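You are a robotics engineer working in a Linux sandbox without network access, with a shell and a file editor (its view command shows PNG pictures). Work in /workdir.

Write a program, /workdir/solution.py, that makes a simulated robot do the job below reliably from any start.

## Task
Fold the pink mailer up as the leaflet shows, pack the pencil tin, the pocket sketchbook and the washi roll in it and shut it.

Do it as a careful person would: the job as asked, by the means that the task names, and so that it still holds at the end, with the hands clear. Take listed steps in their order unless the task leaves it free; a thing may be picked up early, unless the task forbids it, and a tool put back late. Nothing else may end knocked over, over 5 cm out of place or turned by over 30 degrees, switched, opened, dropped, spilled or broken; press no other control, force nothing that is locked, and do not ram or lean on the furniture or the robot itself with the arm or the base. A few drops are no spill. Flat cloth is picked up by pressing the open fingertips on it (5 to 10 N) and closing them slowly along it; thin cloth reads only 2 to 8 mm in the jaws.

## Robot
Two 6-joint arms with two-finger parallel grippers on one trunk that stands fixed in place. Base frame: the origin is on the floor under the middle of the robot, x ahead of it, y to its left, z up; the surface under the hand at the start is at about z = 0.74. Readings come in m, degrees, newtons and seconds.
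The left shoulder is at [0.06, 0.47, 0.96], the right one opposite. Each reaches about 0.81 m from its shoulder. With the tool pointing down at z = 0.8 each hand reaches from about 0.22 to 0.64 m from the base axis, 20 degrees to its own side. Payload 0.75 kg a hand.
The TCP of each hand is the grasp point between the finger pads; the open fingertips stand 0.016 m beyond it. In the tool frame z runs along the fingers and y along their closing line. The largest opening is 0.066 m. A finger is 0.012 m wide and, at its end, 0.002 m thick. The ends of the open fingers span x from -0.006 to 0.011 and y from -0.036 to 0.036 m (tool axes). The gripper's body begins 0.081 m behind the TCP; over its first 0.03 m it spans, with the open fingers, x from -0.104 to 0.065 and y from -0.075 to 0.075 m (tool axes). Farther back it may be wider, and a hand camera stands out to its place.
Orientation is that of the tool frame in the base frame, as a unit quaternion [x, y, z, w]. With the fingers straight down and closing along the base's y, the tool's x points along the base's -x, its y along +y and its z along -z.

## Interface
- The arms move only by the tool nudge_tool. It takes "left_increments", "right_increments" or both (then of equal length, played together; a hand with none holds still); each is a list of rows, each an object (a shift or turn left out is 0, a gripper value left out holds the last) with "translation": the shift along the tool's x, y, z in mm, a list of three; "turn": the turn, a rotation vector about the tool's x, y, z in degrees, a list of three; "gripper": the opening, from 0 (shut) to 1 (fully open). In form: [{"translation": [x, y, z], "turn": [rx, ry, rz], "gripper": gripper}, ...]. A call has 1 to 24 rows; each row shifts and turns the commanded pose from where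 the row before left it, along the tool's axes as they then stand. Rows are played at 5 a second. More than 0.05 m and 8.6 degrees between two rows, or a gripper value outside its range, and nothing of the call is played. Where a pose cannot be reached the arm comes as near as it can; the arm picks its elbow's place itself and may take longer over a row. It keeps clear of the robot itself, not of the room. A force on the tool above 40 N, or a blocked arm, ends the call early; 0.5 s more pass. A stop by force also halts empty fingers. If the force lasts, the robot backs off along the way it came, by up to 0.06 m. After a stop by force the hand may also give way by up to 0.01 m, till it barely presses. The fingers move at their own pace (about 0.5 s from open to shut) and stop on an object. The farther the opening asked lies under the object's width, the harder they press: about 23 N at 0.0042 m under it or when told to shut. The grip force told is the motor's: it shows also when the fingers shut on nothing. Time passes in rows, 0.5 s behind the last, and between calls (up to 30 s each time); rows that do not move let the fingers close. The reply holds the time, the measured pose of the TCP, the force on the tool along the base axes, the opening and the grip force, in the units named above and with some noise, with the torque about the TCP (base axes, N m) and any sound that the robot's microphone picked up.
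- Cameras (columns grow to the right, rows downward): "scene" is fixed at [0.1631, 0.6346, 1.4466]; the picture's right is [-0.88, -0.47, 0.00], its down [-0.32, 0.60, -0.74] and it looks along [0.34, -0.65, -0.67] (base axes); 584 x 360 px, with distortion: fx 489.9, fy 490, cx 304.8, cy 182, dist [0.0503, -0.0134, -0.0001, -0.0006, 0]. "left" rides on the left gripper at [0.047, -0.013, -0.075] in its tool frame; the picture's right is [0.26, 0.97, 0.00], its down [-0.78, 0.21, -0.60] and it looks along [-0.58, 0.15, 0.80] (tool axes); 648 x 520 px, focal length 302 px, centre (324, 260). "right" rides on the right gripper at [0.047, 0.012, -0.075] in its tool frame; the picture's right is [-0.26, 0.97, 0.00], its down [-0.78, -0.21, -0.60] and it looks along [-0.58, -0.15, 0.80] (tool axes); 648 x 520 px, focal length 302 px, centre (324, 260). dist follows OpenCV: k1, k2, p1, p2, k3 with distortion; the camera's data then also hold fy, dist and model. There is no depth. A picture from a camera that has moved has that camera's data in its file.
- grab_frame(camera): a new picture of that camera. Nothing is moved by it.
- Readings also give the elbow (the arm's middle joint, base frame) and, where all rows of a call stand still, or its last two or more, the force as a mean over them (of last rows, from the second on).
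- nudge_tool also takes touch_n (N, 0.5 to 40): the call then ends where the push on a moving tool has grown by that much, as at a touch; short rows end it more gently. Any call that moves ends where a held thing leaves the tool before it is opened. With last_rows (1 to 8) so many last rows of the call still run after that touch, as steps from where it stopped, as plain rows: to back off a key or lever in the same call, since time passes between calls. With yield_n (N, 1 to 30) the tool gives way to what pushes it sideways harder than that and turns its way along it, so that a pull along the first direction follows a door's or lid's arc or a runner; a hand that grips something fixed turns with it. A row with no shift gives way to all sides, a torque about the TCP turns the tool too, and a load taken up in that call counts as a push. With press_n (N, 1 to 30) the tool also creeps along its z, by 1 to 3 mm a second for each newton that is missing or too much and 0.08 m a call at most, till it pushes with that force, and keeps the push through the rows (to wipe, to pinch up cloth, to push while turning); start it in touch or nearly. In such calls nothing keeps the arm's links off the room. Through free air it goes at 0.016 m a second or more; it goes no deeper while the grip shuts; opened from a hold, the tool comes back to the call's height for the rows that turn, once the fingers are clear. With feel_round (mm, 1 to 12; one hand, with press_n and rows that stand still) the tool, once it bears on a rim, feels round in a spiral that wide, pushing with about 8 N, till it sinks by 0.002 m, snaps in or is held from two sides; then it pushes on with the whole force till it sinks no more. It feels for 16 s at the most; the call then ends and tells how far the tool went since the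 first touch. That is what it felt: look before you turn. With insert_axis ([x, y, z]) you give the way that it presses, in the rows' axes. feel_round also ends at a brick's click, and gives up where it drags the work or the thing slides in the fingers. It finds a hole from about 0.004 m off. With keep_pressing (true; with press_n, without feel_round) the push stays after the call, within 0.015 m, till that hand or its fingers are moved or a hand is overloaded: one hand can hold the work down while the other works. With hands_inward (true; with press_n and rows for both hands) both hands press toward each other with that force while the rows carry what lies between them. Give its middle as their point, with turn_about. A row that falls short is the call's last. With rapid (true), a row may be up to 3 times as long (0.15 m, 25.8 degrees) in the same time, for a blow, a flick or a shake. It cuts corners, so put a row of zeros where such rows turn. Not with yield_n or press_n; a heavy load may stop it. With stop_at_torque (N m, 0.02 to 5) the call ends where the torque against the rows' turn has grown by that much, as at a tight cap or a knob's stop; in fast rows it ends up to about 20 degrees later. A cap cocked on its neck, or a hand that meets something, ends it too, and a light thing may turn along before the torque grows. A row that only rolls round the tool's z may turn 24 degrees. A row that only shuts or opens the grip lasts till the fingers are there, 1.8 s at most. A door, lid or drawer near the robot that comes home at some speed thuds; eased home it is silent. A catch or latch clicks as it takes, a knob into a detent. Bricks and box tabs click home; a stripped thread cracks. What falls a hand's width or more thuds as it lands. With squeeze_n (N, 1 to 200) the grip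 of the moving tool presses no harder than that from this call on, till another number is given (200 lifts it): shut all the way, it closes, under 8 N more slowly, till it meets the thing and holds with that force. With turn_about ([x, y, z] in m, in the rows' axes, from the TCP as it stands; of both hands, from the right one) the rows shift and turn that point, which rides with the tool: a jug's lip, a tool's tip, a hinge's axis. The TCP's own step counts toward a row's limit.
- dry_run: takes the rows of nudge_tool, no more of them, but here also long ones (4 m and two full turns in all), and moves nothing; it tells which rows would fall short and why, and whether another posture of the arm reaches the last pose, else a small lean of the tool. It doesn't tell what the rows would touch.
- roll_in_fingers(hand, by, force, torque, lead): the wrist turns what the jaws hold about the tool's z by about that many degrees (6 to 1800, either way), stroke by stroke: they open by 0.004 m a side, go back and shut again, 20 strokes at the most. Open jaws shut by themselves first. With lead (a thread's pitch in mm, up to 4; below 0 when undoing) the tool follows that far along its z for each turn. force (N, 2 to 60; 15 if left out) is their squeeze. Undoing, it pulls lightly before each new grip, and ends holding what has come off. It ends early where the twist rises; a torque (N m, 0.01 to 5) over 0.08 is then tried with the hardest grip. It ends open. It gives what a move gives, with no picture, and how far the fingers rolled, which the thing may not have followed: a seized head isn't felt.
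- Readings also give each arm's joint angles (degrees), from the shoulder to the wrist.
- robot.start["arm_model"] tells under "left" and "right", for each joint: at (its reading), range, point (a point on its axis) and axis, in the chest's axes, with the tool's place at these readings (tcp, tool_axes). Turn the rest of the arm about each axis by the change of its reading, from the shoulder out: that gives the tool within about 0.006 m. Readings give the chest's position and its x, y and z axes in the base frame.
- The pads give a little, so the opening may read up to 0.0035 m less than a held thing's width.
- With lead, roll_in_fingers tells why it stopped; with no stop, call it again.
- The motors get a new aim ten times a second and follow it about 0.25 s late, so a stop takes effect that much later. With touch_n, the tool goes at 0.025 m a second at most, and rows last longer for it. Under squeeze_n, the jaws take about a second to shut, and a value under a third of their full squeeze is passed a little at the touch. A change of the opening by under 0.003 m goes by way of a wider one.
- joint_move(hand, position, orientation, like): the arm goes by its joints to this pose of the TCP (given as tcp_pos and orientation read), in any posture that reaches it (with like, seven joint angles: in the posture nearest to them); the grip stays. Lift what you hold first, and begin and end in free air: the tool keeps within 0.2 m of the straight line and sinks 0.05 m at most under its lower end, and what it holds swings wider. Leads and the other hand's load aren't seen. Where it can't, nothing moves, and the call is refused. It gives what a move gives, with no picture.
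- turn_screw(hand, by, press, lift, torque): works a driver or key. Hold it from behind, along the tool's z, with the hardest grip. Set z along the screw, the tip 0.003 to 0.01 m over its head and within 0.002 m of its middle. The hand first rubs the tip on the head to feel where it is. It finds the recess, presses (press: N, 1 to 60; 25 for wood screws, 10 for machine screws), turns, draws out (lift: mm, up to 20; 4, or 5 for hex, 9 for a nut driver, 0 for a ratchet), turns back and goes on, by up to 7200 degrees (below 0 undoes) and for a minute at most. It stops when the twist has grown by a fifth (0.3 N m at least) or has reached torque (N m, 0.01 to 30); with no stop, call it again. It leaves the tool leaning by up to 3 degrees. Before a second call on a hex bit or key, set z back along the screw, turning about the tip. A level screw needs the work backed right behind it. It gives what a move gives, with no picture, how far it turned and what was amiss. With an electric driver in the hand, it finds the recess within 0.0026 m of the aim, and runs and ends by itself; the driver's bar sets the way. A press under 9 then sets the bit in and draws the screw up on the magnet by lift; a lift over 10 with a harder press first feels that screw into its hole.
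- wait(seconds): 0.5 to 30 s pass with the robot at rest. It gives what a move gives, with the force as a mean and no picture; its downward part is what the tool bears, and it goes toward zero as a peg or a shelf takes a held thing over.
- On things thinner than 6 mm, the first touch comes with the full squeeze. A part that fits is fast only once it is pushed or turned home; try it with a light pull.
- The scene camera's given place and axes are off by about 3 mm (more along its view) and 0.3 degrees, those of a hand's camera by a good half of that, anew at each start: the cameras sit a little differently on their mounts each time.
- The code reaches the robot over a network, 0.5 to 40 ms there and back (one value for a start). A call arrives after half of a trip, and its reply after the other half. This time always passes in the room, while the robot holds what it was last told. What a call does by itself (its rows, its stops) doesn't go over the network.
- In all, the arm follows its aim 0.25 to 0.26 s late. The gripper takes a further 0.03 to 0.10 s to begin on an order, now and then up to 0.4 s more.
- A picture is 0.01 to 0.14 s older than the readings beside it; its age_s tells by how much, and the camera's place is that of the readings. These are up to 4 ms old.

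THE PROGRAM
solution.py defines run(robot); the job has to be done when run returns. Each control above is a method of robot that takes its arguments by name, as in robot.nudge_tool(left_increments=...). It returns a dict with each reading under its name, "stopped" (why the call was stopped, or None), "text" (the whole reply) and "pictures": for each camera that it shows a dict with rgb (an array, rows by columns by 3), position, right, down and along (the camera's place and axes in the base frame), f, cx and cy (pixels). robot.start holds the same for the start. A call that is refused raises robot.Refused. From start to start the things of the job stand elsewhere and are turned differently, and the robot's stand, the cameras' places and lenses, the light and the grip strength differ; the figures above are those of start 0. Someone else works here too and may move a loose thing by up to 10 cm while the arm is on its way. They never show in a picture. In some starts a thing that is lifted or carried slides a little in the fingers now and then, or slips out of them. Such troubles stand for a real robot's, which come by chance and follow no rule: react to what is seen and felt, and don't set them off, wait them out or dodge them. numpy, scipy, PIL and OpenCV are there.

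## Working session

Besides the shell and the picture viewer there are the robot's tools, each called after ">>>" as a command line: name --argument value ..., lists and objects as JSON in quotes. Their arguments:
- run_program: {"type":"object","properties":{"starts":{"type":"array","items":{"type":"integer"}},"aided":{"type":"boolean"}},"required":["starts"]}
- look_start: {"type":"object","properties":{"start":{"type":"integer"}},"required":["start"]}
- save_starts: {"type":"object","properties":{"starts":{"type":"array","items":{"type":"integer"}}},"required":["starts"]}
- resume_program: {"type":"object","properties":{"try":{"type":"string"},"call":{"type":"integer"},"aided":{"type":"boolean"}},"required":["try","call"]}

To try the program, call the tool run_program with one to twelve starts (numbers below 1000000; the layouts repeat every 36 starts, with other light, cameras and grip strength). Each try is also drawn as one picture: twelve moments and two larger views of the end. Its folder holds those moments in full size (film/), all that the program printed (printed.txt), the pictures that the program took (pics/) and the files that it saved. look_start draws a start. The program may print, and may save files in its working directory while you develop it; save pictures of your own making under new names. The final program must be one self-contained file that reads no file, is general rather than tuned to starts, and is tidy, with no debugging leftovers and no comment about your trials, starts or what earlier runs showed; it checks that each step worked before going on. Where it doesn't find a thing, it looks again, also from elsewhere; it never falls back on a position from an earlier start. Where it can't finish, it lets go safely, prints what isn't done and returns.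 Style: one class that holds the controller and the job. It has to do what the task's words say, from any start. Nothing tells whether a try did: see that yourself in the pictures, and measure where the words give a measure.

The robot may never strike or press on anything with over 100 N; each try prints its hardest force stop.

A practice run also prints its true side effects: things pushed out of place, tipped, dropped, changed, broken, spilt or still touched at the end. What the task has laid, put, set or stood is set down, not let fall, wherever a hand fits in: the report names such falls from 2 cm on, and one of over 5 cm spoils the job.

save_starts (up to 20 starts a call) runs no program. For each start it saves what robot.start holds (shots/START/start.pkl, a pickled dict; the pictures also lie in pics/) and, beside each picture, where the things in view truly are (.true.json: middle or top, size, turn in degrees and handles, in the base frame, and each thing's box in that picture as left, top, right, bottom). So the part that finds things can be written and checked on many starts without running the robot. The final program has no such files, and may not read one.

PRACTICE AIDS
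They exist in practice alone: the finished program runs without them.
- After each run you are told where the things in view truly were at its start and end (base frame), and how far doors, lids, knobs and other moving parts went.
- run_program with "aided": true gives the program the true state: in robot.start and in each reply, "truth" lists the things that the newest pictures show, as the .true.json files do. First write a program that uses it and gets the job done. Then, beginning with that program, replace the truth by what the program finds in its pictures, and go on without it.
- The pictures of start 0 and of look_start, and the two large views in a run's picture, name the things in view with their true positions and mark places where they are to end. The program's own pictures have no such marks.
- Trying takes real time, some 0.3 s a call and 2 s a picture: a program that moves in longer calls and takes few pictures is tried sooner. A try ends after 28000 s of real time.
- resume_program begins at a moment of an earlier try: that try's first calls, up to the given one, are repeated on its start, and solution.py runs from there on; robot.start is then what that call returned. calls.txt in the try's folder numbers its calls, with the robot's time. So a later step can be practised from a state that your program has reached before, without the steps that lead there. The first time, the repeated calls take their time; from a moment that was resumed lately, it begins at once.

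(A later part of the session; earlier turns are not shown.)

>>> run_program --starts '[25,20,3,8,0,13,11,28]' --aided true

```text
start 25: the program ran to its end; ended at 460 s after 247 calls; force stops 2, the hardest at 52 N; side effects: none; picture: runs/087_start25/film.png
truly, at the start (base frame, m): pink mailer middle [0.337, -0.049, 0.741], turned -84.0 degrees; pencil tin middle [0.524, 0.239, 0.754], turned -85.0 degrees; pink mailer inside top [0.341, -0.049, 0.743], turned -84.0 degrees; pocket sketchbook middle [0.37, 0.239, 0.754], turned -6.0 degrees; washi roll middle [0.448, 0.239, 0.754], turned -90.0 degrees; pink mailer back wall middle [0.419, -0.041, 0.741], turned to -0.0 degrees (shut 90.0, open 0.0); pink mailer front wall middle [0.254, -0.058, 0.741], turned to 0.0 degrees (shut 90.0, open 0.0); pink mailer left outer wall middle [0.325, 0.065, 0.741], turned to -0.0 degrees (shut 90.0, open 0.0); pink mailer right outer wall middle [0.348, -0.164, 0.741], turned to -0.0 degrees (shut 90.0, open 0.0); pink mailer left back ear middle [0.408, 0.061, 0.741], turned to 0.0 degrees (shut 90.0, open 0.0); pink mailer right back ear middle [0.428, -0.143, 0.741], turned to 0.0 degrees (shut 90.0, open 0.0); pink mailer left front ear middle [0.245, 0.044, 0.741], turned to -0.0 degrees (shut 90.0, open 0.0); pink mailer right front ear middle [0.266, -0.16, 0.741], turned to -0.0 degrees (shut 90.0, open 0.0); order board middle [0.448, 0.239, 0.745], turned -90.0 degrees; pink mailer left wall top middle [0.322, 0.1, 0.741], turned to -0.0 degrees (shut 90.0, open 0.0); pink mailer lid middle [0.5, -0.033, 0.741], turned to -0.0 degrees (shut 90.0, open 0.0)
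truly, at the end (base frame, m): pink mailer middle [0.375, -0.106, 0.741], turned -88.0 degrees; pencil tin middle [0.524, 0.24, 0.754], turned -85.0 degrees; pink mailer inside top [0.379, -0.106, 0.743], turned -88.0 degrees; pocket sketchbook middle [0.37, 0.24, 0.754], turned -6.0 degrees; washi roll middle [0.448, 0.24, 0.754], turned -90.0 degrees; pink mailer left lid wing middle [0.469, -0.007, 0.844], turned to 0.4 degrees (shut 90.0, open 0.0); pink mailer right lid wing middle [0.472, -0.196, 0.846], turned to 13.2 degrees (shut 90.0, open 0.0); pink mailer tuck flap middle [0.504, -0.1, 0.916], turned to 0.3 degrees (shut 90.0, open 0.0); pink mailer left back ear middle [0.435, -0.001, 0.769], turned to -1.1 degrees (shut 90.0, open 0.0); pink mailer left front ear middle [0.322, -0.026, 0.779], turned to 84.8 degrees (shut 90.0, open 0.0); pink mailer lid middle [0.473, -0.102, 0.844], turned to 0.7 degrees (shut 90.0, open 0.0); pink mailer left inner wall middle [0.368, 0.076, 0.753], turned to 19.3 degrees (shut 90.0, open 0.0); pink mailer right back ear middle [0.444, -0.206, 0.769], turned to -1.1 degrees (shut 90.0, open 0.0); pink mailer left wall top middle [0.369, 0.044, 0.742], turned to 0.9 degrees (shut 90.0, open 0.0); pink mailer right front ear middle [0.311, -0.211, 0.766], turned to -1.2 degrees (shut 90.0, open 0.0); pink mailer left outer wall middle [0.37, 0.009, 0.742], turned to 0.5 degrees (shut 90.0, open 0.0)
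truly, parts that move: pink mailer back wall turns from 90 (shut) to 0 (open) degrees: -0 at the start, -0.1 to 96.8 on the way, 65.4 at the end; pink mailer front wall turns from 90 (shut) to 0 (open) degrees: 0 at the start, 0 to 141.2 on the way, 56.1 at the end; pink mailer left outer wall turns from 90 (shut) to 0 (open) degrees: -0 at the start, -0.2 to 0.7 on the way, 0.5 at the end; pink mailer right outer wall turns from 90 (shut) to 0 (open) degrees: -0 at the start, -0.1 to 5.9 on the way, 0.5 at the end; pink mailer left back ear turns from 90 (shut) to 0 (open) degrees: 0 at the start, -2.7 to 0.5 on the way, -1.1 at the end; pink mailer right back ear turns from 90 (shut) to 0 (open) degrees: 0 at the start, -1.2 to 0.4 on the way, -1.1 at the end; pink mailer left front ear turns from 90 (shut) to 0 (open) degrees: -0 at the start, -12.8 to 162.8 on the way, 84.8 at the end; pink mailer right front ear turns from 90 (shut) to 0 (open) degrees: -0 at the start, -12.8 to 0.2 on the way, -1.2 at the end

start 20: the program ran to its end; ended at 386 s after 213 calls; force stops 0; side effects: none; picture: runs/087_start20/film.png
truly, at the start (base frame, m): pink mailer middle [0.368, -0.08, 0.741], turned -75.0 degrees; pencil tin middle [0.601, 0.235, 0.754], turned -80.0 degrees; pink mailer inside top [0.371, -0.079, 0.743], turned -75.0 degrees; pocket sketchbook middle [0.447, 0.221, 0.754], turned -1.0 degrees; washi roll middle [0.525, 0.228, 0.754], turned -85.0 degrees; pink mailer right outer wall middle [0.398, -0.191, 0.741], turned to -0.0 degrees (shut 90.0, open 0.0); pink mailer back wall middle [0.448, -0.058, 0.741], turned to -0.0 degrees (shut 90.0, open 0.0); pink mailer right back ear middle [0.473, -0.158, 0.741],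 turned to 0.0 degrees (shut 90.0, open 0.0); pink mailer front wall middle [0.288, -0.102, 0.741], turned to 0.0 degrees (shut 90.0, open 0.0); pink mailer right wall top middle [0.407, -0.225, 0.741], turned to -0.0 degrees (shut 90.0, open 0.0); pink mailer right front ear middle [0.316, -0.201, 0.741], turned to -0.0 degrees (shut 90.0, open 0.0); pink mailer right inner wall middle [0.416, -0.258, 0.741], turned to -0.0 degrees (shut 90.0, open 0.0); pink mailer lid middle [0.526, -0.037, 0.741], turned to -0.0 degrees (shut 90.0, open 0.0); pink mailer right lid wing middle [0.551, -0.129, 0.741], turned to 0.0 degrees (shut 90.0, open 0.0); pink mailer left back ear middle [0.419, 0.04, 0.741], turned to 0.0 degrees (shut 90.0, open 0.0); pink mailer left outer wall middle [0.337, 0.03, 0.741], turned to -0.0 degrees (shut 90.0, open 0.0)
truly, at the end (base frame, m): pink mailer middle [0.365, -0.11, 0.741], turned -90.0 degrees; pencil tin middle [0.601, 0.235, 0.754], turned -80.0 degrees; pink mailer inside top [0.369, -0.11, 0.743], turned -90.0 degrees; pocket sketchbook middle [0.447, 0.221, 0.754], turned -1.0 degrees; washi roll middle [0.525, 0.228, 0.754], turned -85.0 degrees; pink mailer right lid wing middle [0.455, -0.204, 0.848], turned to 12.9 degrees (shut 90.0, open 0.0); pink mailer left lid wing middle [0.459, -0.015, 0.846], turned to 0.2 degrees (shut 90.0, open 0.0); pink mailer left front ear middle [0.315, -0.029, 0.779], turned to 86.1 degrees (shut 90.0, open 0.0); pink mailer tuck flap middle [0.488, -0.11, 0.918], turned to 0.3 degrees (shut 90.0, open 0.0); pink mailer right back ear middle [0.429, -0.212, 0.769], turned to -1.1 degrees (shut 90.0, open 0.0); pink mailer lid middle [0.46, -0.11, 0.846], turned to 1.1 degrees (shut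 90.0, open 0.0); pink mailer right front ear middle [0.297, -0.213, 0.766], turned to -0.6 degrees (shut 90.0, open 0.0); pink mailer right inner wall middle [0.366, -0.293, 0.752], turned to 16.4 degrees (shut 90.0, open 0.0); pink mailer left back ear middle [0.428, -0.007, 0.769], turned to -1.1 degrees (shut 90.0, open 0.0); pink mailer left inner wall middle [0.364, 0.072, 0.75], turned to 14.4 degrees (shut 90.0, open 0.0); pink mailer right wall top middle [0.366, -0.26, 0.742], turned to 0.8 degrees (shut 90.0, open 0.0)
truly, parts that move: pink mailer right outer wall turns from 90 (shut) to 0 (open) degrees: -0 at the start, -0.2 to 4.2 on the way, 0.5 at the end; pink mailer back wall turns from 90 (shut) to 0 (open) degrees: -0 at the start, -0.1 to 96.5 on the way, 67.2 at the end; pink mailer right back ear turns from 90 (shut) to 0 (open) degrees: 0 at the start, -1.2 to 0.3 on the way, -1.1 at the end; pink mailer front wall turns from 90 (shut) to 0 (open) degrees: 0 at the start, 0 to 139.9 on the way, 56.5 at the end; pink mailer right wall top turns from 90 (shut) to 0 (open) degrees: -0 at the start, -1 to 7.4 on the way, 0.8 at the end; pink mailer right front ear turns from 90 (shut) to 0 (open) degrees: -0 at the start, -10 to 0.1 on the way, -0.6 at the end; pink mailer right inner wall turns from 90 (shut) to 0 (open) degrees: -0 at the start, -1.2 to 31.7 on the way, 16.4 at the end; pink mailer lid turns from 90 (shut) to 0 (open) degrees: -0 at the start, -0 to 9.1 on the way, 1.1 at the end

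start 3: the program ran to its end; ended at 339 s after 192 calls; force stops 1, the hardest at 40 N; side effects: none; picture: runs/087_start3/film.png
truly, at the start (base frame, m): pink mailer middle [0.305, -0.163, 0.741], turned -70.0 degrees; pencil tin middle [0.482, 0.173, 0.754], turned -85.0 degrees; pink mailer inside top [0.309, -0.162, 0.743], turned -70.0 degrees; pocket sketchbook middle [0.328, 0.174, 0.754], turned -6.0 degrees; washi roll middle [0.406, 0.174, 0.754], turned -90.0 degrees; pink mailer back wall middle [0.384, -0.135, 0.741], turned to -0.0 degrees (shut 90.0, open 0.0); order board middle [0.406, 0.174, 0.745], turned -90.0 degrees; pink mailer left outer wall middle [0.267, -0.055, 0.741], turned to -0.0 degrees (shut 90.0, open 0.0); pink mailer left back ear middle [0.348, -0.039, 0.741], turned to 0.0 degrees (shut 90.0, open 0.0); pink mailer front wall middle [0.227, -0.191, 0.741], turned to 0.0 degrees (shut 90.0, open 0.0); pink mailer right back ear middle [0.417, -0.232, 0.741], turned to 0.0 degrees (shut 90.0, open 0.0); pink mailer right outer wall middle [0.344, -0.271, 0.741], turned to -0.0 degrees (shut 90.0, open 0.0); pink mailer left wall top middle [0.255, -0.022, 0.741], turned to -0.0 degrees (shut 90.0, open 0.0); pink mailer left front ear middle [0.194, -0.094, 0.741], turned to -0.0 degrees (shut 90.0, open 0.0); pink mailer lid middle [0.46, -0.108, 0.741], turned to -0.0 degrees (shut 90.0, open 0.0); pink mailer left lid wing middle [0.428, -0.018, 0.741], turned to 0.0 degrees (shut 90.0, open 0.0)
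truly, at the end (base frame, m): pink mailer middle [0.375, -0.126, 0.741], turned -89.0 degrees; pencil tin middle [0.482, 0.173, 0.754], turned -85.0 degrees; pink mailer inside top [0.379, -0.126, 0.743], turned -89.0 degrees; pocket sketchbook middle [0.328, 0.174, 0.754], turned -6.0 degrees; washi roll middle [0.406, 0.174, 0.754], turned -90.0 degrees; pink mailer left lid wing middle [0.509, -0.029, 0.818], turned to 0.2 degrees (shut 90.0, open 0.0); pink mailer left back ear middle [0.448, -0.023, 0.762], turned to 0.2 degrees (shut 90.0, open 0.0); pink mailer right lid wing middle [0.507, -0.219, 0.823], turned to 17.1 degrees (shut 90.0, open 0.0); pink mailer left inner wall middle [0.373, 0.057, 0.748], turned to 12.9 degrees (shut 90.0, open 0.0); pink mailer left front ear middle [0.313, -0.024, 0.77], turned to -0.7 degrees (shut 90.0, open 0.0); pink mailer left wall top middle [0.373, 0.024, 0.742], turned to -1.1 degrees (shut 90.0, open 0.0); pink mailer right front ear middle [0.315, -0.229, 0.77], turned to -0.7 degrees (shut 90.0, open 0.0); pink mailer left outer wall middle [0.374, -0.011, 0.742], turned to 0.2 degrees (shut 90.0, open 0.0); pink mailer lid middle [0.51, -0.124, 0.818], turned to 0.2 degrees (shut 90.0, open 0.0); pink mailer right back ear middle [0.45, -0.228, 0.762], turned to 0.3 degrees (shut 90.0, open 0.0); pink mailer tuck flap middle [0.567, -0.124, 0.87], turned to 0.3 degrees (shut 90.0, open 0.0)
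truly, parts that move: pink mailer back wall turns from 90 (shut) to 0 (open) degrees: -0 at the start, -0.3 to 97.9 on the way, 42.3 at the end; pink mailer left outer wall turns from 90 (shut) to 0 (open) degrees: -0 at the start, -0.2 to 0.7 on the way, 0.2 at the end; pink mailer left back ear turns from 90 (shut) to 0 (open) degrees: 0 at the start, 0 to 0.2 on the way, 0.2 at the end; pink mailer front wall turns from 90 (shut) to 0 (open) degrees: 0 at the start, 0 to 139.9 on the way, 72 at the end; pink mailer right back ear turns from 90 (shut) to 0 (open) degrees: 0 at the start, 0 to 0.4 on the way, 0.3 at the end; pink mailer right outer wall turns from 90 (shut) to 0 (open) degrees: -0 at the start, -0.1 to 5.1 on the way, 0 at the end; pink mailer left wall top turns from 90 (shut) to 0 (open) degrees: -0 at the start, -1.2 to 0.1 on the way, -1.1 at the end; pink mailer left front ear turns from 90 (shut) to 0 (open) degrees: -0 at the start, -10 to 0.3 on the way, -0.7 at the end

start 8: the program ran to its end; ended at 306 s after 186 calls; force stops 2, the hardest at 53 N; side effects: none; picture: runs/087_start8/film.png
truly, at the start (base frame, m): pink mailer middle [0.281, -0.206, 0.741], turned -77.0 degrees; pencil tin middle [0.47, 0.108, 0.754], turned -94.0 degrees; pink mailer inside top [0.284, -0.205, 0.743], turned -77.0 degrees; pocket sketchbook middle [0.318, 0.134, 0.754], turned -15.0 degrees; washi roll middle [0.395, 0.121, 0.754], turned -99.0 degrees; order board middle [0.395, 0.121, 0.745], turned -99.0 degrees; pink mailer right back ear middle [0.383, -0.287, 0.741], turned to 0.0 degrees (shut 90.0, open 0.0); pink mailer back wall middle [0.362, -0.187, 0.741], turned to -0.0 degrees (shut 90.0, open 0.0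); pink mailer right lid wing middle [0.462, -0.261, 0.741], turned to 0.0 degrees (shut 90.0, open 0.0); pink mailer lid middle [0.441, -0.168, 0.741], turned to -0.0 degrees (shut 90.0, open 0.0); pink mailer left inner wall middle [0.239, -0.027, 0.741], turned to -0.0 degrees (shut 90.0, open 0.0); pink mailer right outer wall middle [0.307, -0.318, 0.741], turned to -0.0 degrees (shut 90.0, open 0.0); pink mailer right wall top middle [0.315, -0.352, 0.741], turned to -0.0 degrees (shut 90.0, open 0.0); pink mailer left wall top middle [0.247, -0.06, 0.741], turned to -0.0 degrees (shut 90.0, open 0.0); pink mailer left back ear middle [0.337, -0.087, 0.741], turned to 0.0 degrees (shut 90.0, open 0.0); pink mailer left lid wing middle [0.419, -0.076, 0.741], turned to 0.0 degrees (shut 90.0, open 0.0)
truly, at the end (base frame, m): pink mailer middle [0.355, -0.173, 0.741], turned -90.0 degrees; pencil tin middle [0.47, 0.108, 0.754], turned -94.0 degrees; pink mailer inside top [0.359, -0.173, 0.743], turned -90.0 degrees; pocket sketchbook middle [0.318, 0.134, 0.754], turned -15.0 degrees; washi roll middle [0.395, 0.121, 0.754], turned -99.0 degrees; pink mailer right lid wing middle [0.489, -0.267, 0.819], turned to 18.9 degrees (shut 90.0, open 0.0); pink mailer right front ear middle [0.294, -0.276, 0.77], turned to -0.6 degrees (shut 90.0, open 0.0); pink mailer left front ear middle [0.294, -0.071, 0.77], turned to -0.6 degrees (shut 90.0, open 0.0); pink mailer left lid wing middle [0.493, -0.078, 0.813], turned to 0.3 degrees (shut 90.0, open 0.0); pink mailer right back ear middle [0.429, -0.276, 0.761], turned to 0.3 degrees (shut 90.0, open 0.0); pink mailer left back ear middle [0.429, -0.071, 0.761], turned to 0.3 degrees (shut 90.0, open 0.0);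 pink mailer right inner wall middle [0.355, -0.356, 0.75], turned to 14.5 degrees (shut 90.0, open 0.0); pink mailer right outer wall middle [0.355, -0.288, 0.742], turned to 0.0 degrees (shut 90.0, open 0.0); pink mailer right wall top middle [0.355, -0.323, 0.742], turned to 0.6 degrees (shut 90.0, open 0.0); pink mailer left outer wall middle [0.355, -0.058, 0.742], turned to 0.1 degrees (shut 90.0, open 0.0); pink mailer left wall top middle [0.355, -0.023, 0.742], turned to -1.1 degrees (shut 90.0, open 0.0)
truly, parts that move: pink mailer right back ear turns from 90 (shut) to 0 (open) degrees: 0 at the start, 0 to 0.4 on the way, 0.3 at the end; pink mailer back wall turns from 90 (shut) to 0 (open) degrees: -0 at the start, -0.1 to 95.3 on the way, 39.3 at the end; pink mailer right lid wing turns from 90 (shut) to 0 (open) degrees: 0 at the start, 0 to 39.6 on the way, 18.9 at the end; pink mailer lid turns from 90 (shut) to 0 (open) degrees: -0 at the start, -0 to 8.5 on the way, 0 at the end; pink mailer left inner wall turns from 90 (shut) to 0 (open) degrees: -0 at the start, -0 to 26.3 on the way, 12.2 at the end; pink mailer right outer wall turns from 90 (shut) to 0 (open) degrees: -0 at the start, -0.1 to 5.5 on the way, 0 at the end; pink mailer right wall top turns from 90 (shut) to 0 (open) degrees: -0 at the start, -0.9 to 8.6 on the way, 0.6 at the end; pink mailer left wall top turns from 90 (shut) to 0 (open) degrees: -0 at the start, -1.2 to 0.6 on the way, -1.1 at the end

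start 0: the program ran to its end; ended at 373 s after 224 calls; force stops 2, the hardest at 52 N; side effects: none; picture: runs/087_start0/film.png
truly, at the start (base frame, m): pink mailer middle [0.427, -0.077, 0.741], turned 24.0 degrees; pencil tin middle [0.665, 0.287, 0.754], turned -90.0 degrees; pink mailer inside top [0.425, -0.074, 0.743], turned 24.0 degrees; pocket sketchbook middle [0.511, 0.301, 0.754], turned -11.0 degrees; washi roll middle [0.589, 0.294, 0.754], turned -96.0 degrees; pink mailer left back ear middle [0.3, -0.044, 0.741], turned to 0.0 degrees (shut 90.0, open 0.0); pink mailer left outer wall middle [0.322, -0.124, 0.741], turned to -0.0 degrees (shut 90.0, open 0.0); pink mailer left wall top middle [0.29, -0.138, 0.741], turned to -0.0 degrees (shut 90.0, open 0.0); pink mailer back wall middle [0.393, -0.001, 0.741], turned to -0.0 degrees (shut 90.0, open 0.0); pink mailer left inner wall middle [0.259, -0.152, 0.741], turned to -0.0 degrees (shut 90.0, open 0.0); pink mailer left front ear middle [0.366, -0.194, 0.741], turned to -0.0 degrees (shut 90.0, open 0.0); pink mailer left lid wing middle [0.274, 0.034, 0.741], turned to 0.0 degrees (shut 90.0, open 0.0); pink mailer front wall middle [0.461, -0.153, 0.741], turned to 0.0 degrees (shut 90.0, open 0.0); pink mailer lid middle [0.36, 0.073, 0.741], turned to -0.0 degrees (shut 90.0, open 0.0); pink mailer right back ear middle [0.488, 0.039, 0.741], turned to 0.0 degrees (shut 90.0, open 0.0); pink mailer right outer wall middle [0.532, -0.031, 0.741], turned to -0.0 degrees (shut 90.0, open 0.0)
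truly, at the end (base frame, m): pink mailer middle [0.412, -0.068, 0.742], turned -62.0 degrees; pencil tin middle [0.665, 0.287, 0.754], turned -90.0 degrees; pink mailer inside top [0.416, -0.066, 0.743], turned -62.0 degrees; pocket sketchbook middle [0.511, 0.301, 0.754], turned -11.0 degrees; washi roll middle [0.589, 0.294, 0.754], turned -96.0 degrees; pink mailer right front ear middle [0.397, -0.193, 0.763], turned to 0.0 degrees (shut 90.0, open 0.0); pink mailer left front ear middle [0.3, -0.012, 0.763], turned to 0.0 degrees (shut 90.0, open 0.0); pink mailer right outer wall middle [0.467, -0.169, 0.742], turned to 0.1 degrees (shut 90.0, open 0.0); pink mailer front wall middle [0.348, -0.103, 0.764], turned to 45.6 degrees (shut 90.0, open 0.0); pink mailer right wall top middle [0.483, -0.2, 0.742], turned to -0.4 degrees (shut 90.0, open 0.0); pink mailer right inner wall middle [0.499, -0.229, 0.75], turned to 15.7 degrees (shut 90.0, open 0.0); pink mailer left outer wall middle [0.358, 0.033, 0.742], turned to 0.1 degrees (shut 90.0, open 0.0); pink mailer left inner wall middle [0.327, 0.092, 0.752], turned to 21.0 degrees (shut 90.0, open 0.0); pink mailer left wall top middle [0.342, 0.064, 0.742], turned to -0.8 degrees (shut 90.0, open 0.0); pink mailer right back ear middle [0.533, -0.12, 0.742], turned to 0.6 degrees (shut 90.0, open 0.0); pink mailer left back ear middle [0.436, 0.061, 0.742], turned to 0.2 degrees (shut 90.0, open 0.0)
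truly, parts that move: pink mailer left back ear turns from 90 (shut) to 0 (open) degrees: 0 at the start, 0 to 0.3 on the way, 0.2 at the end; pink mailer left outer wall turns from 90 (shut) to 0 (open) degrees: -0 at the start, -0.2 to 0.2 on the way, 0.1 at the end; pink mailer left wall top turns from 90 (shut) to 0 (open) degrees: -0 at the start, -1.2 to 0.2 on the way, -0.8 at the end; pink mailer back wall turns from 90 (shut) to 0 (open) degrees: -0 at the start, -0.1 to 2.9 on the way, -0 at the end; pink mailer left inner wall turns from 90 (shut) to 0 (open) degrees: -0 at the start, -0 to 37.2 on the way, 21 at the end; pink mailer left front ear turns from 90 (shut) to 0 (open) degrees: -0 at the start, -0 to 0.1 on the way, 0 at the end; pink mailer left lid wing turns from 90 (shut) to 0 (open) degrees: 0 at the start, 0 to 0.2 on the way, 0.2 at the end; pink mailer front wall turns from 90 (shut) to 0 (open) degrees: 0 at the start, 0 to 84.1 on the way, 45.6 at the end

start 13: the program ran to its end; ended at 340 s after 186 calls; force stops 0; side effects: none; picture: runs/087_start13/film.png
truly, at the start (base frame, m): pink mailer middle [0.396, -0.133, 0.741], turned -8.0 degrees; pencil tin middle [0.355, 0.244, 0.754], turned 93.0 degrees; pink mailer inside top [0.397, -0.129, 0.743], turned -8.0 degrees; pocket sketchbook middle [0.509, 0.24, 0.754], turned 172.0 degrees; washi roll middle [0.431, 0.242, 0.754], turned 88.0 degrees; pink mailer left outer wall middle [0.282, -0.116, 0.741], turned to -0.0 degrees (shut 90.0, open 0.0); pink mailer left back ear middle [0.307, -0.037, 0.741], turned to 0.0 degrees (shut 90.0, open 0.0); pink mailer left wall top middle [0.248, -0.111, 0.741], turned to -0.0 degrees (shut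 90.0, open 0.0); pink mailer back wall middle [0.408, -0.05, 0.741], turned to -0.0 degrees (shut 90.0, open 0.0); pink mailer left front ear middle [0.283, -0.198, 0.741], turned to -0.0 degrees (shut 90.0, open 0.0); pink mailer front wall middle [0.384, -0.214, 0.741], turned to 0.0 degrees (shut 90.0, open 0.0); pink mailer left inner wall middle [0.214, -0.106, 0.741], turned to -0.0 degrees (shut 90.0, open 0.0); order board middle [0.431, 0.242, 0.745], turned 88.0 degrees; pink mailer left lid wing middle [0.326, 0.044, 0.741], turned to 0.0 degrees (shut 90.0, open 0.0); pink mailer lid middle [0.42, 0.03, 0.741], turned to -0.0 degrees (shut 90.0, open 0.0); pink mailer right outer wall middle [0.51, -0.15, 0.741], turned to -0.0 degrees (shut 90.0, open 0.0)
truly, at the end (base frame, m): pink mailer middle [0.353, -0.115, 0.742], turned -57.0 degrees; pencil tin middle [0.355, 0.244, 0.754], turned 93.0 degrees; pink mailer inside top [0.356, -0.113, 0.743], turned -57.0 degrees; pocket sketchbook middle [0.509, 0.24, 0.754], turned 172.0 degrees; washi roll middle [0.431, 0.242, 0.754], turned 88.0 degrees; pink mailer right front ear middle [0.346, -0.241, 0.763], turned to 0.0 degrees (shut 90.0, open 0.0); pink mailer right outer wall middle [0.414, -0.212, 0.742], turned to 0.2 degrees (shut 90.0, open 0.0); pink mailer right inner wall middle [0.451, -0.269, 0.749], turned to 15.0 degrees (shut 90.0, open 0.0); pink mailer right wall top middle [0.433, -0.241, 0.742], turned to -0.7 degrees (shut 90.0, open 0.0); pink mailer left outer wall middle [0.291, -0.018, 0.742], turned to 0.0 degrees (shut 90.0, open 0.0); pink mailer left front ear middle [0.236, -0.068, 0.763], turned to 0.0 degrees (shut 90.0, open 0.0); pink mailer left inner wall middle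 [0.255, 0.038, 0.752], turned to 21.1 degrees (shut 90.0, open 0.0); pink mailer right back ear middle [0.476, -0.158, 0.742], turned to 1.2 degrees (shut 90.0, open 0.0); pink mailer left back ear middle [0.366, 0.015, 0.742], turned to 0.2 degrees (shut 90.0, open 0.0); pink mailer left wall top middle [0.272, 0.011, 0.742], turned to -0.5 degrees (shut 90.0, open 0.0); pink mailer front wall middle [0.29, -0.155, 0.763], turned to 44.8 degrees (shut 90.0, open 0.0)
truly, parts that move: pink mailer left outer wall turns from 90 (shut) to 0 (open) degrees: -0 at the start, -0.2 to 0.3 on the way, 0 at the end; pink mailer left back ear turns from 90 (shut) to 0 (open) degrees: 0 at the start, 0 to 0.3 on the way, 0.2 at the end; pink mailer left wall top turns from 90 (shut) to 0 (open) degrees: -0 at the start, -2.7 to -0 on the way, -0.5 at the end; pink mailer back wall turns from 90 (shut) to 0 (open) degrees: -0 at the start, -0.1 to 3.4 on the way, -0.1 at the end; pink mailer left front ear turns from 90 (shut) to 0 (open) degrees: -0 at the start, -0 to -0 on the way, 0 at the end; pink mailer front wall turns from 90 (shut) to 0 (open) degrees: 0 at the start, 0 to 86.8 on the way, 44.8 at the end; pink mailer left inner wall turns from 90 (shut) to 0 (open) degrees: -0 at the start, -0 to 36.9 on the way, 21.1 at the end; pink mailer left lid wing turns from 90 (shut) to 0 (open) degrees: 0 at the start, 0 to 0.3 on the way, 0.2 at the end

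start 11: the program ran to its end; ended at 139 s after 83 calls; force stops 0; side effects: none; picture: runs/087_start11/film.png
truly, at the start (base frame, m): pink mailer middle [0.365, -0.278, 0.741], turned -105.0 degrees; pencil tin middle [0.528, 0.069, 0.754], turned -90.0 degrees; pink mailer inside top [0.369, -0.279, 0.743], turned -105.0 degrees; pocket sketchbook middle [0.375, 0.081, 0.754], turned -11.0 degrees; washi roll middle [0.452, 0.075, 0.754], turned -95.0 degrees; pink mailer front wall middle [0.285, -0.257, 0.741], turned to 0.0 degrees (shut 90.0, open 0.0); pink mailer right outer wall middle [0.335, -0.389, 0.741], turned to -0.0 degrees (shut 90.0, open 0.0); order board middle [0.452, 0.075, 0.745], turned -95.0 degrees; pink mailer right front ear middle [0.26, -0.356, 0.741], turned to -0.0 degrees (shut 90.0, open 0.0); pink mailer back wall middle [0.445, -0.3, 0.741], turned to -0.0 degrees (shut 90.0, open 0.0); pink mailer right wall top middle [0.326, -0.423, 0.741], turned to -0.0 degrees (shut 90.0, open 0.0); pink mailer right back ear middle [0.417, -0.398, 0.741], turned to 0.0 degrees (shut 90.0, open 0.0); pink mailer left front ear middle [0.313, -0.158, 0.741], turned to -0.0 degrees (shut 90.0, open 0.0); pink mailer right inner wall middle [0.318, -0.456, 0.741], turned to -0.0 degrees (shut 90.0, open 0.0); pink mailer left outer wall middle [0.395, -0.167, 0.741], turned to -0.0 degrees (shut 90.0, open 0.0); pink mailer left back ear middle [0.47, -0.2, 0.741], turned to 0.0 degrees (shut 90.0, open 0.0)
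truly, at the end (base frame, m): pink mailer middle [0.366, -0.283, 0.742], turned -106.0 degrees; pencil tin middle [0.528, 0.069, 0.754], turned -90.0 degrees; pink mailer inside top [0.37, -0.284, 0.743], turned -106.0 degrees; pocket sketchbook middle [0.375, 0.081, 0.754], turned -11.0 degrees; pink mailer right front ear middle [0.259, -0.359, 0.742], turned to -0.0 degrees (shut 90.0, open 0.0); pink mailer right outer wall middle [0.334, -0.393, 0.742], turned to -0.1 degrees (shut 90.0, open 0.0); pink mailer front wall middle [0.287, -0.26, 0.742], turned to 0.1 degrees (shut 90.0, open 0.0); pink mailer left inner wall middle [0.417, -0.106, 0.742], turned to 0.0 degrees (shut 90.0, open 0.0); pink mailer left wall top middle [0.408, -0.139, 0.742], turned to 0.0 degrees (shut 90.0, open 0.0); pink mailer right wall top middle [0.324, -0.427, 0.742], turned to 0.1 degrees (shut 90.0, open 0.0); pink mailer left outer wall middle [0.398, -0.172, 0.742], turned to -0.0 degrees (shut 90.0, open 0.0); pink mailer left front ear middle [0.316, -0.162, 0.742], turned to 0.1 degrees (shut 90.0, open 0.0); pink mailer right inner wall middle [0.315, -0.459, 0.742], turned to 0.6 degrees (shut 90.0, open 0.0); pink mailer right back ear middle [0.416, -0.404, 0.742], turned to 0.0 degrees (shut 90.0, open 0.0); pink mailer back wall middle [0.446, -0.306, 0.742], turned to -0.0 degrees (shut 90.0, open 0.0); pink mailer left back ear middle [0.473, -0.207, 0.742], turned to 0.1 degrees (shut 90.0, open 0.0)
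truly, parts that move: pink mailer front wall turns from 90 (shut) to 0 (open) degrees: 0 at the start, 0 to 0.2 on the way, 0.1 at the end; pink mailer right outer wall turns from 90 (shut) to 0 (open) degrees: -0 at the start, -0.1 to -0 on the way, -0.1 at the end; pink mailer right front ear turns from 90 (shut) to 0 (open) degrees: -0 at the start, -0 to -0 on the way, -0 at the end; pink mailer back wall turns from 90 (shut) to 0 (open) degrees: -0 at the start, -0 to -0 on the way, -0 at the end; pink mailer right wall top turns from 90 (shut) to 0 (open) degrees: -0 at the start, -0.6 to 0.1 on the way, 0.1 at the end; pink mailer right back ear turns from 90 (shut) to 0 (open) degrees: 0 at the start, 0 to 0 on the way, 0 at the end; pink mailer left front ear turns from 90 (shut) to 0 (open) degrees: -0 at the start, -0 to 0.1 on the way, 0.1 at the end; pink mailer right inner wall turns from 90 (shut) to 0 (open) degrees: -0 at the start, -0 to 1 on the way, 0.6 at the end

start 28: the program ran to its end; ended at 97 s after 44 calls; force stops 0; side effects: none; picture: runs/087_start28/film.png
truly, at the start (base frame, m): pink mailer middle [0.377, 0.011, 0.741], turned -45.0 degrees; pencil tin middle [0.223, 0.372, 0.754], turned 46.0 degrees; pink mailer inside top [0.38, 0.014, 0.743], turned -45.0 degrees; pocket sketchbook middle [0.325, 0.256, 0.754], turned 125.0 degrees; washi roll middle [0.273, 0.315, 0.754], turned 41.0 degrees; pink mailer left front ear middle [0.247, 0.026, 0.741], turned to -0.0 degrees (shut 90.0, open 0.0); pink mailer left outer wall middle [0.296, 0.092, 0.741], turned to -0.0 degrees (shut 90.0, open 0.0); pink mailer left wall top middle [0.271, 0.117, 0.741], turned to -0.0 degrees (shut 90.0, open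 0.0); pink mailer front wall middle [0.319, -0.047, 0.741], turned to 0.0 degrees (shut 90.0, open 0.0); pink mailer left inner wall middle [0.247, 0.141, 0.741], turned to -0.0 degrees (shut 90.0, open 0.0); pink mailer left back ear middle [0.362, 0.142, 0.741], turned to 0.0 degrees (shut 90.0, open 0.0); pink mailer back wall middle [0.436, 0.071, 0.741], turned to -0.0 degrees (shut 90.0, open 0.0); pink mailer right front ear middle [0.393, -0.119, 0.741], turned to -0.0 degrees (shut 90.0, open 0.0); pink mailer right outer wall middle [0.459, -0.069, 0.741], turned to -0.0 degrees (shut 90.0, open 0.0); pink mailer left lid wing middle [0.425, 0.195, 0.741], turned to 0.0 degrees (shut 90.0, open 0.0); order board middle [0.273, 0.315, 0.745], turned 41.0 degrees
truly, at the end (base frame, m): pink mailer middle [0.377, 0.011, 0.741], turned -45.0 degrees; pencil tin middle [0.223, 0.372, 0.754], turned 46.0 degrees; pink mailer inside top [0.38, 0.014, 0.743], turned -45.0 degrees; pocket sketchbook middle [0.325, 0.256, 0.754], turned 125.0 degrees; washi roll middle [0.273, 0.315, 0.754], turned 41.0 degrees; pink mailer right back ear middle [0.508, -0.003, 0.741], turned to 0.0 degrees (shut 90.0, open 0.0); pink mailer right lid wing middle [0.561, 0.061, 0.741], turned to 0.0 degrees (shut 90.0, open 0.0); pink mailer back wall middle [0.436, 0.071, 0.741], turned to -0.0 degrees (shut 90.0, open 0.0); pink mailer lid middle [0.493, 0.128, 0.741], turned to -0.0 degrees (shut 90.0, open 0.0); pink mailer right outer wall middle [0.459, -0.069, 0.741], turned to -0.0 degrees (shut 90.0, open 0.0); pink mailer right wall top middle [0.484, -0.094, 0.741], turned to -0.0 degrees (shut 90.0, open 0.0); pink mailer right inner wall middle [0.508, -0.118, 0.741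], turned to -0.0 degrees (shut 90.0, open 0.0); pink mailer tuck flap middle [0.548, 0.183, 0.741], turned to -0.0 degrees (shut 90.0, open 0.0); pink mailer right front ear middle [0.393, -0.119, 0.741], turned to -0.0 degrees (shut 90.0, open 0.0); pink mailer left back ear middle [0.362, 0.142, 0.741], turned to 0.0 degrees (shut 90.0, open 0.0); pink mailer left lid wing middle [0.425, 0.195, 0.741], turned to 0.0 degrees (shut 90.0, open 0.0)
truly, parts that move: pink mailer left front ear turns from 90 (shut) to 0 (open) degrees: -0 at the start, -0 to -0 on the way, -0 at the end; pink mailer left outer wall turns from 90 (shut) to 0 (open) degrees: -0 at the start, -0 to -0 on the way, -0 at the end; pink mailer left wall top turns from 90 (shut) to 0 (open) degrees: -0 at the start, -0 to -0 on the way, -0 at the end; pink mailer front wall turns from 90 (shut) to 0 (open) degrees: 0 at the start, 0 to 0 on the way, 0 at the end; pink mailer left inner wall turns from 90 (shut) to 0 (open) degrees: -0 at the start, -0 to -0 on the way, -0 at the end; pink mailer left back ear turns from 90 (shut) to 0 (open) degrees: 0 at the start, 0 to 0 on the way, 0 at the end; pink mailer back wall turns from 90 (shut) to 0 (open) degrees: -0 at the start, -0 to -0 on the way, -0 at the end; pink mailer right front ear turns from 90 (shut) to 0 (open) degrees: -0 at the start, -0 to -0 on the way, -0 at the end
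```

```bash
cd /workdir; for s in 25 20 3 8; do echo "== $s"; ./o 087_start$s | grep -v MARK | cut -c1-170; done
```

```text
== 25
31 calibrated 37.6 87 [-1.2 -0.2 0.3 1.7 1.8 1.4] [1. 0.1 -0.3 -1.1 -1.1 -0.9]
40 frame [-0.1 1.5] 0.5
40 survey 0.0 228.5 620.3 [443.1 241.4] -90.0
47 carried 20 60.4 [2. 1.6 1.7]
54 LOOK 724/787 (336,-46,-84) d(-2,0,0) RIW=15 err -0.9 -0.5 0.5
54 place [335. -110.]
54 slide right 6 6 {'right inner wall': (42.0)} [-74.1 0. -67.1]
59 pinched 2.5 [1.6 1.7 1.1]
67 LOOK 779/857 (333,-112,-89) d(2,-2,1) RIW=19 err -0.8 -0.3 -0.0
73 carried 20 56.9 [-0.4 -0. -2.4]
80 LOOK 776/849 (334,-111,-89) d(-0,1,0) LIW=8 err -0.4 -0.4 0.2
87 carried 20 57.2 [-0.4 -1. -1.5]
94 LOOK 779/855 (336,-110,-88) d(-1,2,1) LIW=18 err -0.5 -0.0 0.3
103 carried 18.9 49.7 [4. -1.1 -0.3]
110 LOOK 700/756 (338,-106,-88) d(-4,2,1) RLW=15 err -0.3 -0.2 0.2
120 pressed [1.8 0.6 -1.3] [0.1 -1. -1.9]
128 LOOK 861/924 (336,-109,-89) d(2,-2,-2) BW=44 L=2 err -0.7 -0.2 0.0
128 place [378. -110.]
128 slide right 6 6 {'right inner wall': (42.0)} [-74.7 0. -66.5]
133 pinched 2.1 [-1. 0.6 1.8]
141 LOOK 985/1017 (373,-106,-90) d(-4,-5,-0) LIW=19 RLW=18 RIW=20(!17) err -0.5 -0.2 0.3
148 carried 20 60.6 [-1.2 -1.4 1.6]
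156 LOOK 965/1015 (373,-106,-90) d(-1,-0,-0) FW=16 RIW=20(!17) err -0.6 -0.4 0.2
163 pressed [-1.2 -1.7 1.6] [-1.2 1. -1.7]
171 LOOK 1060/1080 (374,-106,-90) d(0,1,0) FW=72 err -0.6 0.8 0.7
182 pinched 2.3 [1.4 0.9 -1.5]
183 bent 2.3 [1.9 3.6 2.3]
193 LOOK 1036/1086 (374,-106,-90) d(-0,0,-0) BW=66 L=2 RLW=13 err -0.8 0.3 0.5
203 pressed [4.3 -7.1 -0.3] [0. 2.4 0.7]
211 LOOK 1042/1095 (375,-104,-90) d(-1,1,0) FW=58 LFE=86 err -0.7 -0.1 0.6
218 STOP row 2 (right hand): the force on the tool passed its limit at 40 N (the re
218 TROUBLE stopped in row 2 (right hand): the force
227 LOOK 1064/1116 (375,-105,-90) d(0,0,0) FW=58 RFE=-0 err -0.2 0.8 0.6
233 STOP row 2 (right hand): the force on the tool passed its limit at 52 N (the re
233 TROUBLE stopped in row 2 (right hand): the force
242 LOOK 1065/1103 (376,-104,-87) d(-1,1,3) FW=55 RFE=-1 err -0.6 0.9 0.7
242 TROUBLE the right front ear is out of reach
247 LOOK 1084/1118 (376,-104,-87) d(0,-0,0) FW=55 RFE=-1 err -0.4 0.8 0.7
247 HALT folding the right front ear: the right front ear is out of reach
== 20
31 calibrated 43.7 87 [-1.3 -0.3 0.3 1.3 1.4 0.2] [0.1 0.1 -0.1 1.1 -1.6 2.2]
40 frame [1.8 4.1] 0.6
40 survey 0.0 233.4 652.6 [521.8 232.8] -85.5
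45 carried 20 41.6 [13.9 0.8 1.2]
52 LOOK 861/884 (370,-76,-74) d(-0,0,-0) RIW=-1 err 0.1 0.1 -0.0
58 carried 20 61.3 [3.6 0.4 0.3]
65 LOOK 810/840 (369,-76,-74) d(-0,-1,-0) RIW=14 err 0.3 -0.0 0.2
65 place [370. -110.]
65 slide right 6 6 {'right inner wall': (42.0)} [-73.7 0. -67.5]
70 pinched 2.3 [0.3 0.8 -1.4]
78 LOOK 790/832 (371,-109,-90) d(-1,1,0) RIW=17 err 0.4 0.0 -0.1
84 carried 20 57.0 [-1.6 0.7 -1.6]
91 LOOK 792/830 (372,-109,-89) d(1,1,0) LIW=13 RIW=14 err 0.5 -0.0 -0.0
99 carried 20 49.9 [6.4 -0.4 -1.1]
106 LOOK 779/825 (372,-106,-88) d(-3,-0,2) RLW=12 err 0.1 0.1 -0.0
116 pressed [2.4 2.3 -0.2] [-0.2 -2. -1.6]
124 LOOK 931/963 (371,-107,-88) d(0,-0,-1) BW=44 L=1 RLW=17 err 0.7 -0.0 -0.0
124 place [378. -110.]
133 carried 20 60.5 [0.1 -0.7 0.5]
141 LOOK 981/1028 (370,-107,-88) d(-0,-2,0) FW=15 err 0.3 0.1 0.2
149 pressed [-2.1 0.2 3.1] [-1.2 0.4 -0.5]
157 LOOK 1011/1044 (371,-107,-88) d(-0,1,0) FW=72 err 0.5 0.4 -0.4
168 pinched 2.2 [-1.9 0.2 2.9]
169 bent 2.3 [-1.5 -1.4 3.2]
179 LOOK 1117/1159 (367,-108,-89) d(1,-4,-1) BW=67 L=2 RLW=13 err 1.0 0.4 0.3
190 pressed [3.5 -8. -1.2] [-0.5 1.6 -0.2]
198 LOOK 1013/1058 (368,-107,-89) d(-1,0,0) FW=56 LFE=87 err 1.0 0.4 0.4
198 TROUBLE the right front ear is out of reach
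203 LOOK 1013/1063 (368,-107,-89) d(0,0,0) FW=56 RFE=-1 err 1.0 0.4 0.4
203 TROUBLE the right front ear is out of reach
208 LOOK 1015/1063 (367,-107,-89) d(-0,-0,-0) FW=56 RFE=-1 err 1.0 0.3 0.4
208 TROUBLE the right front ear is out of reach
213 LOOK 1015/1063 (368,-107,-89) d(0,0,0) FW=56 RFE=-1 err 1.1 0.4 0.4
213 HALT folding the right front ear: the right front ear is out of reach
== 3
32 calibrated 58.9 87 [-0.6 0.2 -0.3 1.1 0.4 1. ] [1.2 0. -0.2 -1.7 -0.7 -3. ]
41 frame [1.3 2. ] 0.4
41 survey 0.0 186.5 587.5 [406.6 175.9] -90.0
48 carried 18.0 60.8 [2.3 -0.1 1.1]
55 LOOK 694/720 (307,-159,-71) d(-2,1,-1) RIW=13 err -0.7 -0.3 -0.1
55 place [305. -125.]
55 slide right 6 6 {'right inner wall': (42.0)} [-74.2 0. -67. ]
62 pinched 1.9 [0.4 0.7 2.3]
70 LOOK 635/692 (304,-120,-90) d(-5,-1,-0) RIW=16 err -0.3 -0.3 0.1
77 carried 20 58.2 [1.7 -1.8 0.1]
85 LOOK 656/726 (306,-122,-89) d(2,2,1) LIW=12 err -0.5 -0.6 -0.0
92 carried 20 50.1 [4.7 -0.2 -0.2]
99 LOOK 602/667 (307,-120,-88) d(-2,1,1) LIW=12(!15) RLW=14 err -0.2 -0.7 -0.1
109 pressed [0.9 0.1 0.6] [-0.4 -0.2 -2.6]
117 LOOK 919/954 (304,-122,-90) d(1,-3,-2) BW=44 L=2 RLW=18 err -0.8 -0.7 -0.1
117 place [378. -125.]
117 slide right 6 6 {'right inner wall': (42.0)} [-73. 0. -68.3]
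123 pinched 2.0 [0.9 1. 3.3]
131 LOOK 952/992 (373,-122,-90) d(-3,-5,-0) LIW=10 RLW=18 RIW=18 err -0.3 -0.8 -0.4
137 STOP row 2 (right hand): the force on the tool passed its limit at 40 N (the re
137 TROUBLE stopped in row 2 (right hand): the force
145 LOOK 959/1000 (373,-122,-90) d(-0,0,0) FW=1 RIW=19(!16) err -0.1 -1.0 -0.4
154 carried 20 60.2 [-2.3 0.1 0.8]
162 LOOK 956/1006 (374,-122,-90) d(0,0,0) FW=14 RIW=19(!16) err -0.2 -0.7 -0.3
169 pressed [-0.4 -0.8 2.9] [-2.4 1.6 -1.2]
177 LOOK 995/1034 (376,-123,-89) d(1,2,1) FW=72 err -0.2 -0.6 -0.5
177 TROUBLE no room for the hands
182 LOOK 1002/1038 (376,-123,-89) d(0,-0,0) BW=41 L=2 err -0.2 -0.7 -0.4
182 TROUBLE no room for the hands
187 LOOK 996/1034 (376,-123,-89) d(0,-0,0) BW=41 L=2 err -0.2 -0.7 -0.4
187 TROUBLE no room for the hands
192 LOOK 1000/1036 (376,-123,-89) d(-0,0,-0) BW=42 L=2 err -0.2 -0.6 -0.4
192 HALT folding the back wall: no room for the hands
== 8
22 NOTE right hand out of reach, approached as far as the arm can: row 2 (row 2: the arm would meet the robot's body; short by 0.001 m and 3.0 degrees)
23 NOTE right hand out of reach, approached as far as the arm can: row 1 (row 1: the arm would meet the robot's body; short by 0.004 m and 4.0 degrees)
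25 NOTE right hand out of reach, approached as far as the arm can: row 1 (row 1: the arm would meet the robot's body; short by 0.005 m and 3.0 degrees)
30 calibrated 59.0 81 [-0.8 -0.2 -0.4 2.5 1.7 -2.4] [0.6 0. 0.1 -1.5 -0. -4.5]
39 frame [-1.6 -1.1] 0.5
39 survey 0.0 183.1 563.0 [392.4 121. ] -101.2
40 STOP row 8 (right hand): the force on the tool passed its limit at 53 N (the re
40 TROUBLE stopped in row 8 (right hand): the force
47 LOOK 687/741 (279,-208,-77) d(2,0,-0) RIW=-1 err 1.5 0.1 -0.0
53 STOP row 11 (right hand): the force on the tool passed its limit at 40 N (the r
53 TROUBLE stopped in row 11 (right hand): the forc
60 LOOK 627/720 (280,-209,-77) d(0,0,0) RIW=12 err 1.6 -0.1 -0.1
60 place [280. -170.]
60 slide right 6 6 {'right inner wall': (42.0)} [-74.1 0. -67.2]
67 pinched 2.1 [0.5 -0.9 0.3]
75 LOOK 636/739 (281,-169,-91) d(-1,1,-1) RIW=16 err 1.6 1.1 -0.4
84 carried 20 62.7 [1.3 -0.7 0.3]
92 LOOK 647/756 (283,-169,-90) d(-0,1,1) LIW=16 err 1.8 1.0 -0.2
101 carried 20 50.9 [4.9 -0.8 -2. ]
108 LOOK 701/743 (285,-167,-90) d(-2,2,1) RLW=17 err 1.8 1.4 -0.3
116 pressed [2.4 0.8 -1.5] [0. 0.6 -2. ]
124 LOOK 884/920 (283,-168,-91) d(1,-2,-2) BW=41 L=2 LIW=10 err 1.7 1.2 -0.5
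124 place [358. -180.]
124 slide right 6 6 {'right inner wall': (42.0)} [-73.1 0. -68.2]
130 pinched 2.9 [-0.8 0.1 1.1]
138 LOOK 900/976 (354,-178,-90) d(-2,-4,0) LIW=9(!12) RLW=18 RIW=13 err 2.4 0.4 -0.4
146 carried 20 60.0 [2.5 -0.1 -0.2]
153 LOOK 830/864 (354,-177,-90) d(-1,0,-0) FW=16 LIW=8(!12) err 1.8 0.7 -0.5
162 pressed [-2.9 -1. 1.5] [-3.6 1.2 -1.2]
171 LOOK 973/1116 (353,-176,-90) d(-1,-1,0) FW=72 LIW=8(!12) err 2.8 -0.0 -0.2
171 TROUBLE no room for the hands
176 LOOK 979/1122 (353,-176,-90) d(-0,0,-0) BW=39 L=0 err 2.8 0.1 -0.2
176 TROUBLE no room for the hands
181 LOOK 992/1125 (353,-176,-90) d(0,-0,0) BW=39 L=0 err 2.9 0.1 -0.2
181 TROUBLE no room for the hands
186 LOOK 988/1123 (353,-176,-90) d(0,-0,0) BW=39 L=0 err 2.9 0.0 -0.2
186 HALT folding the back wall: no room for the hands
```

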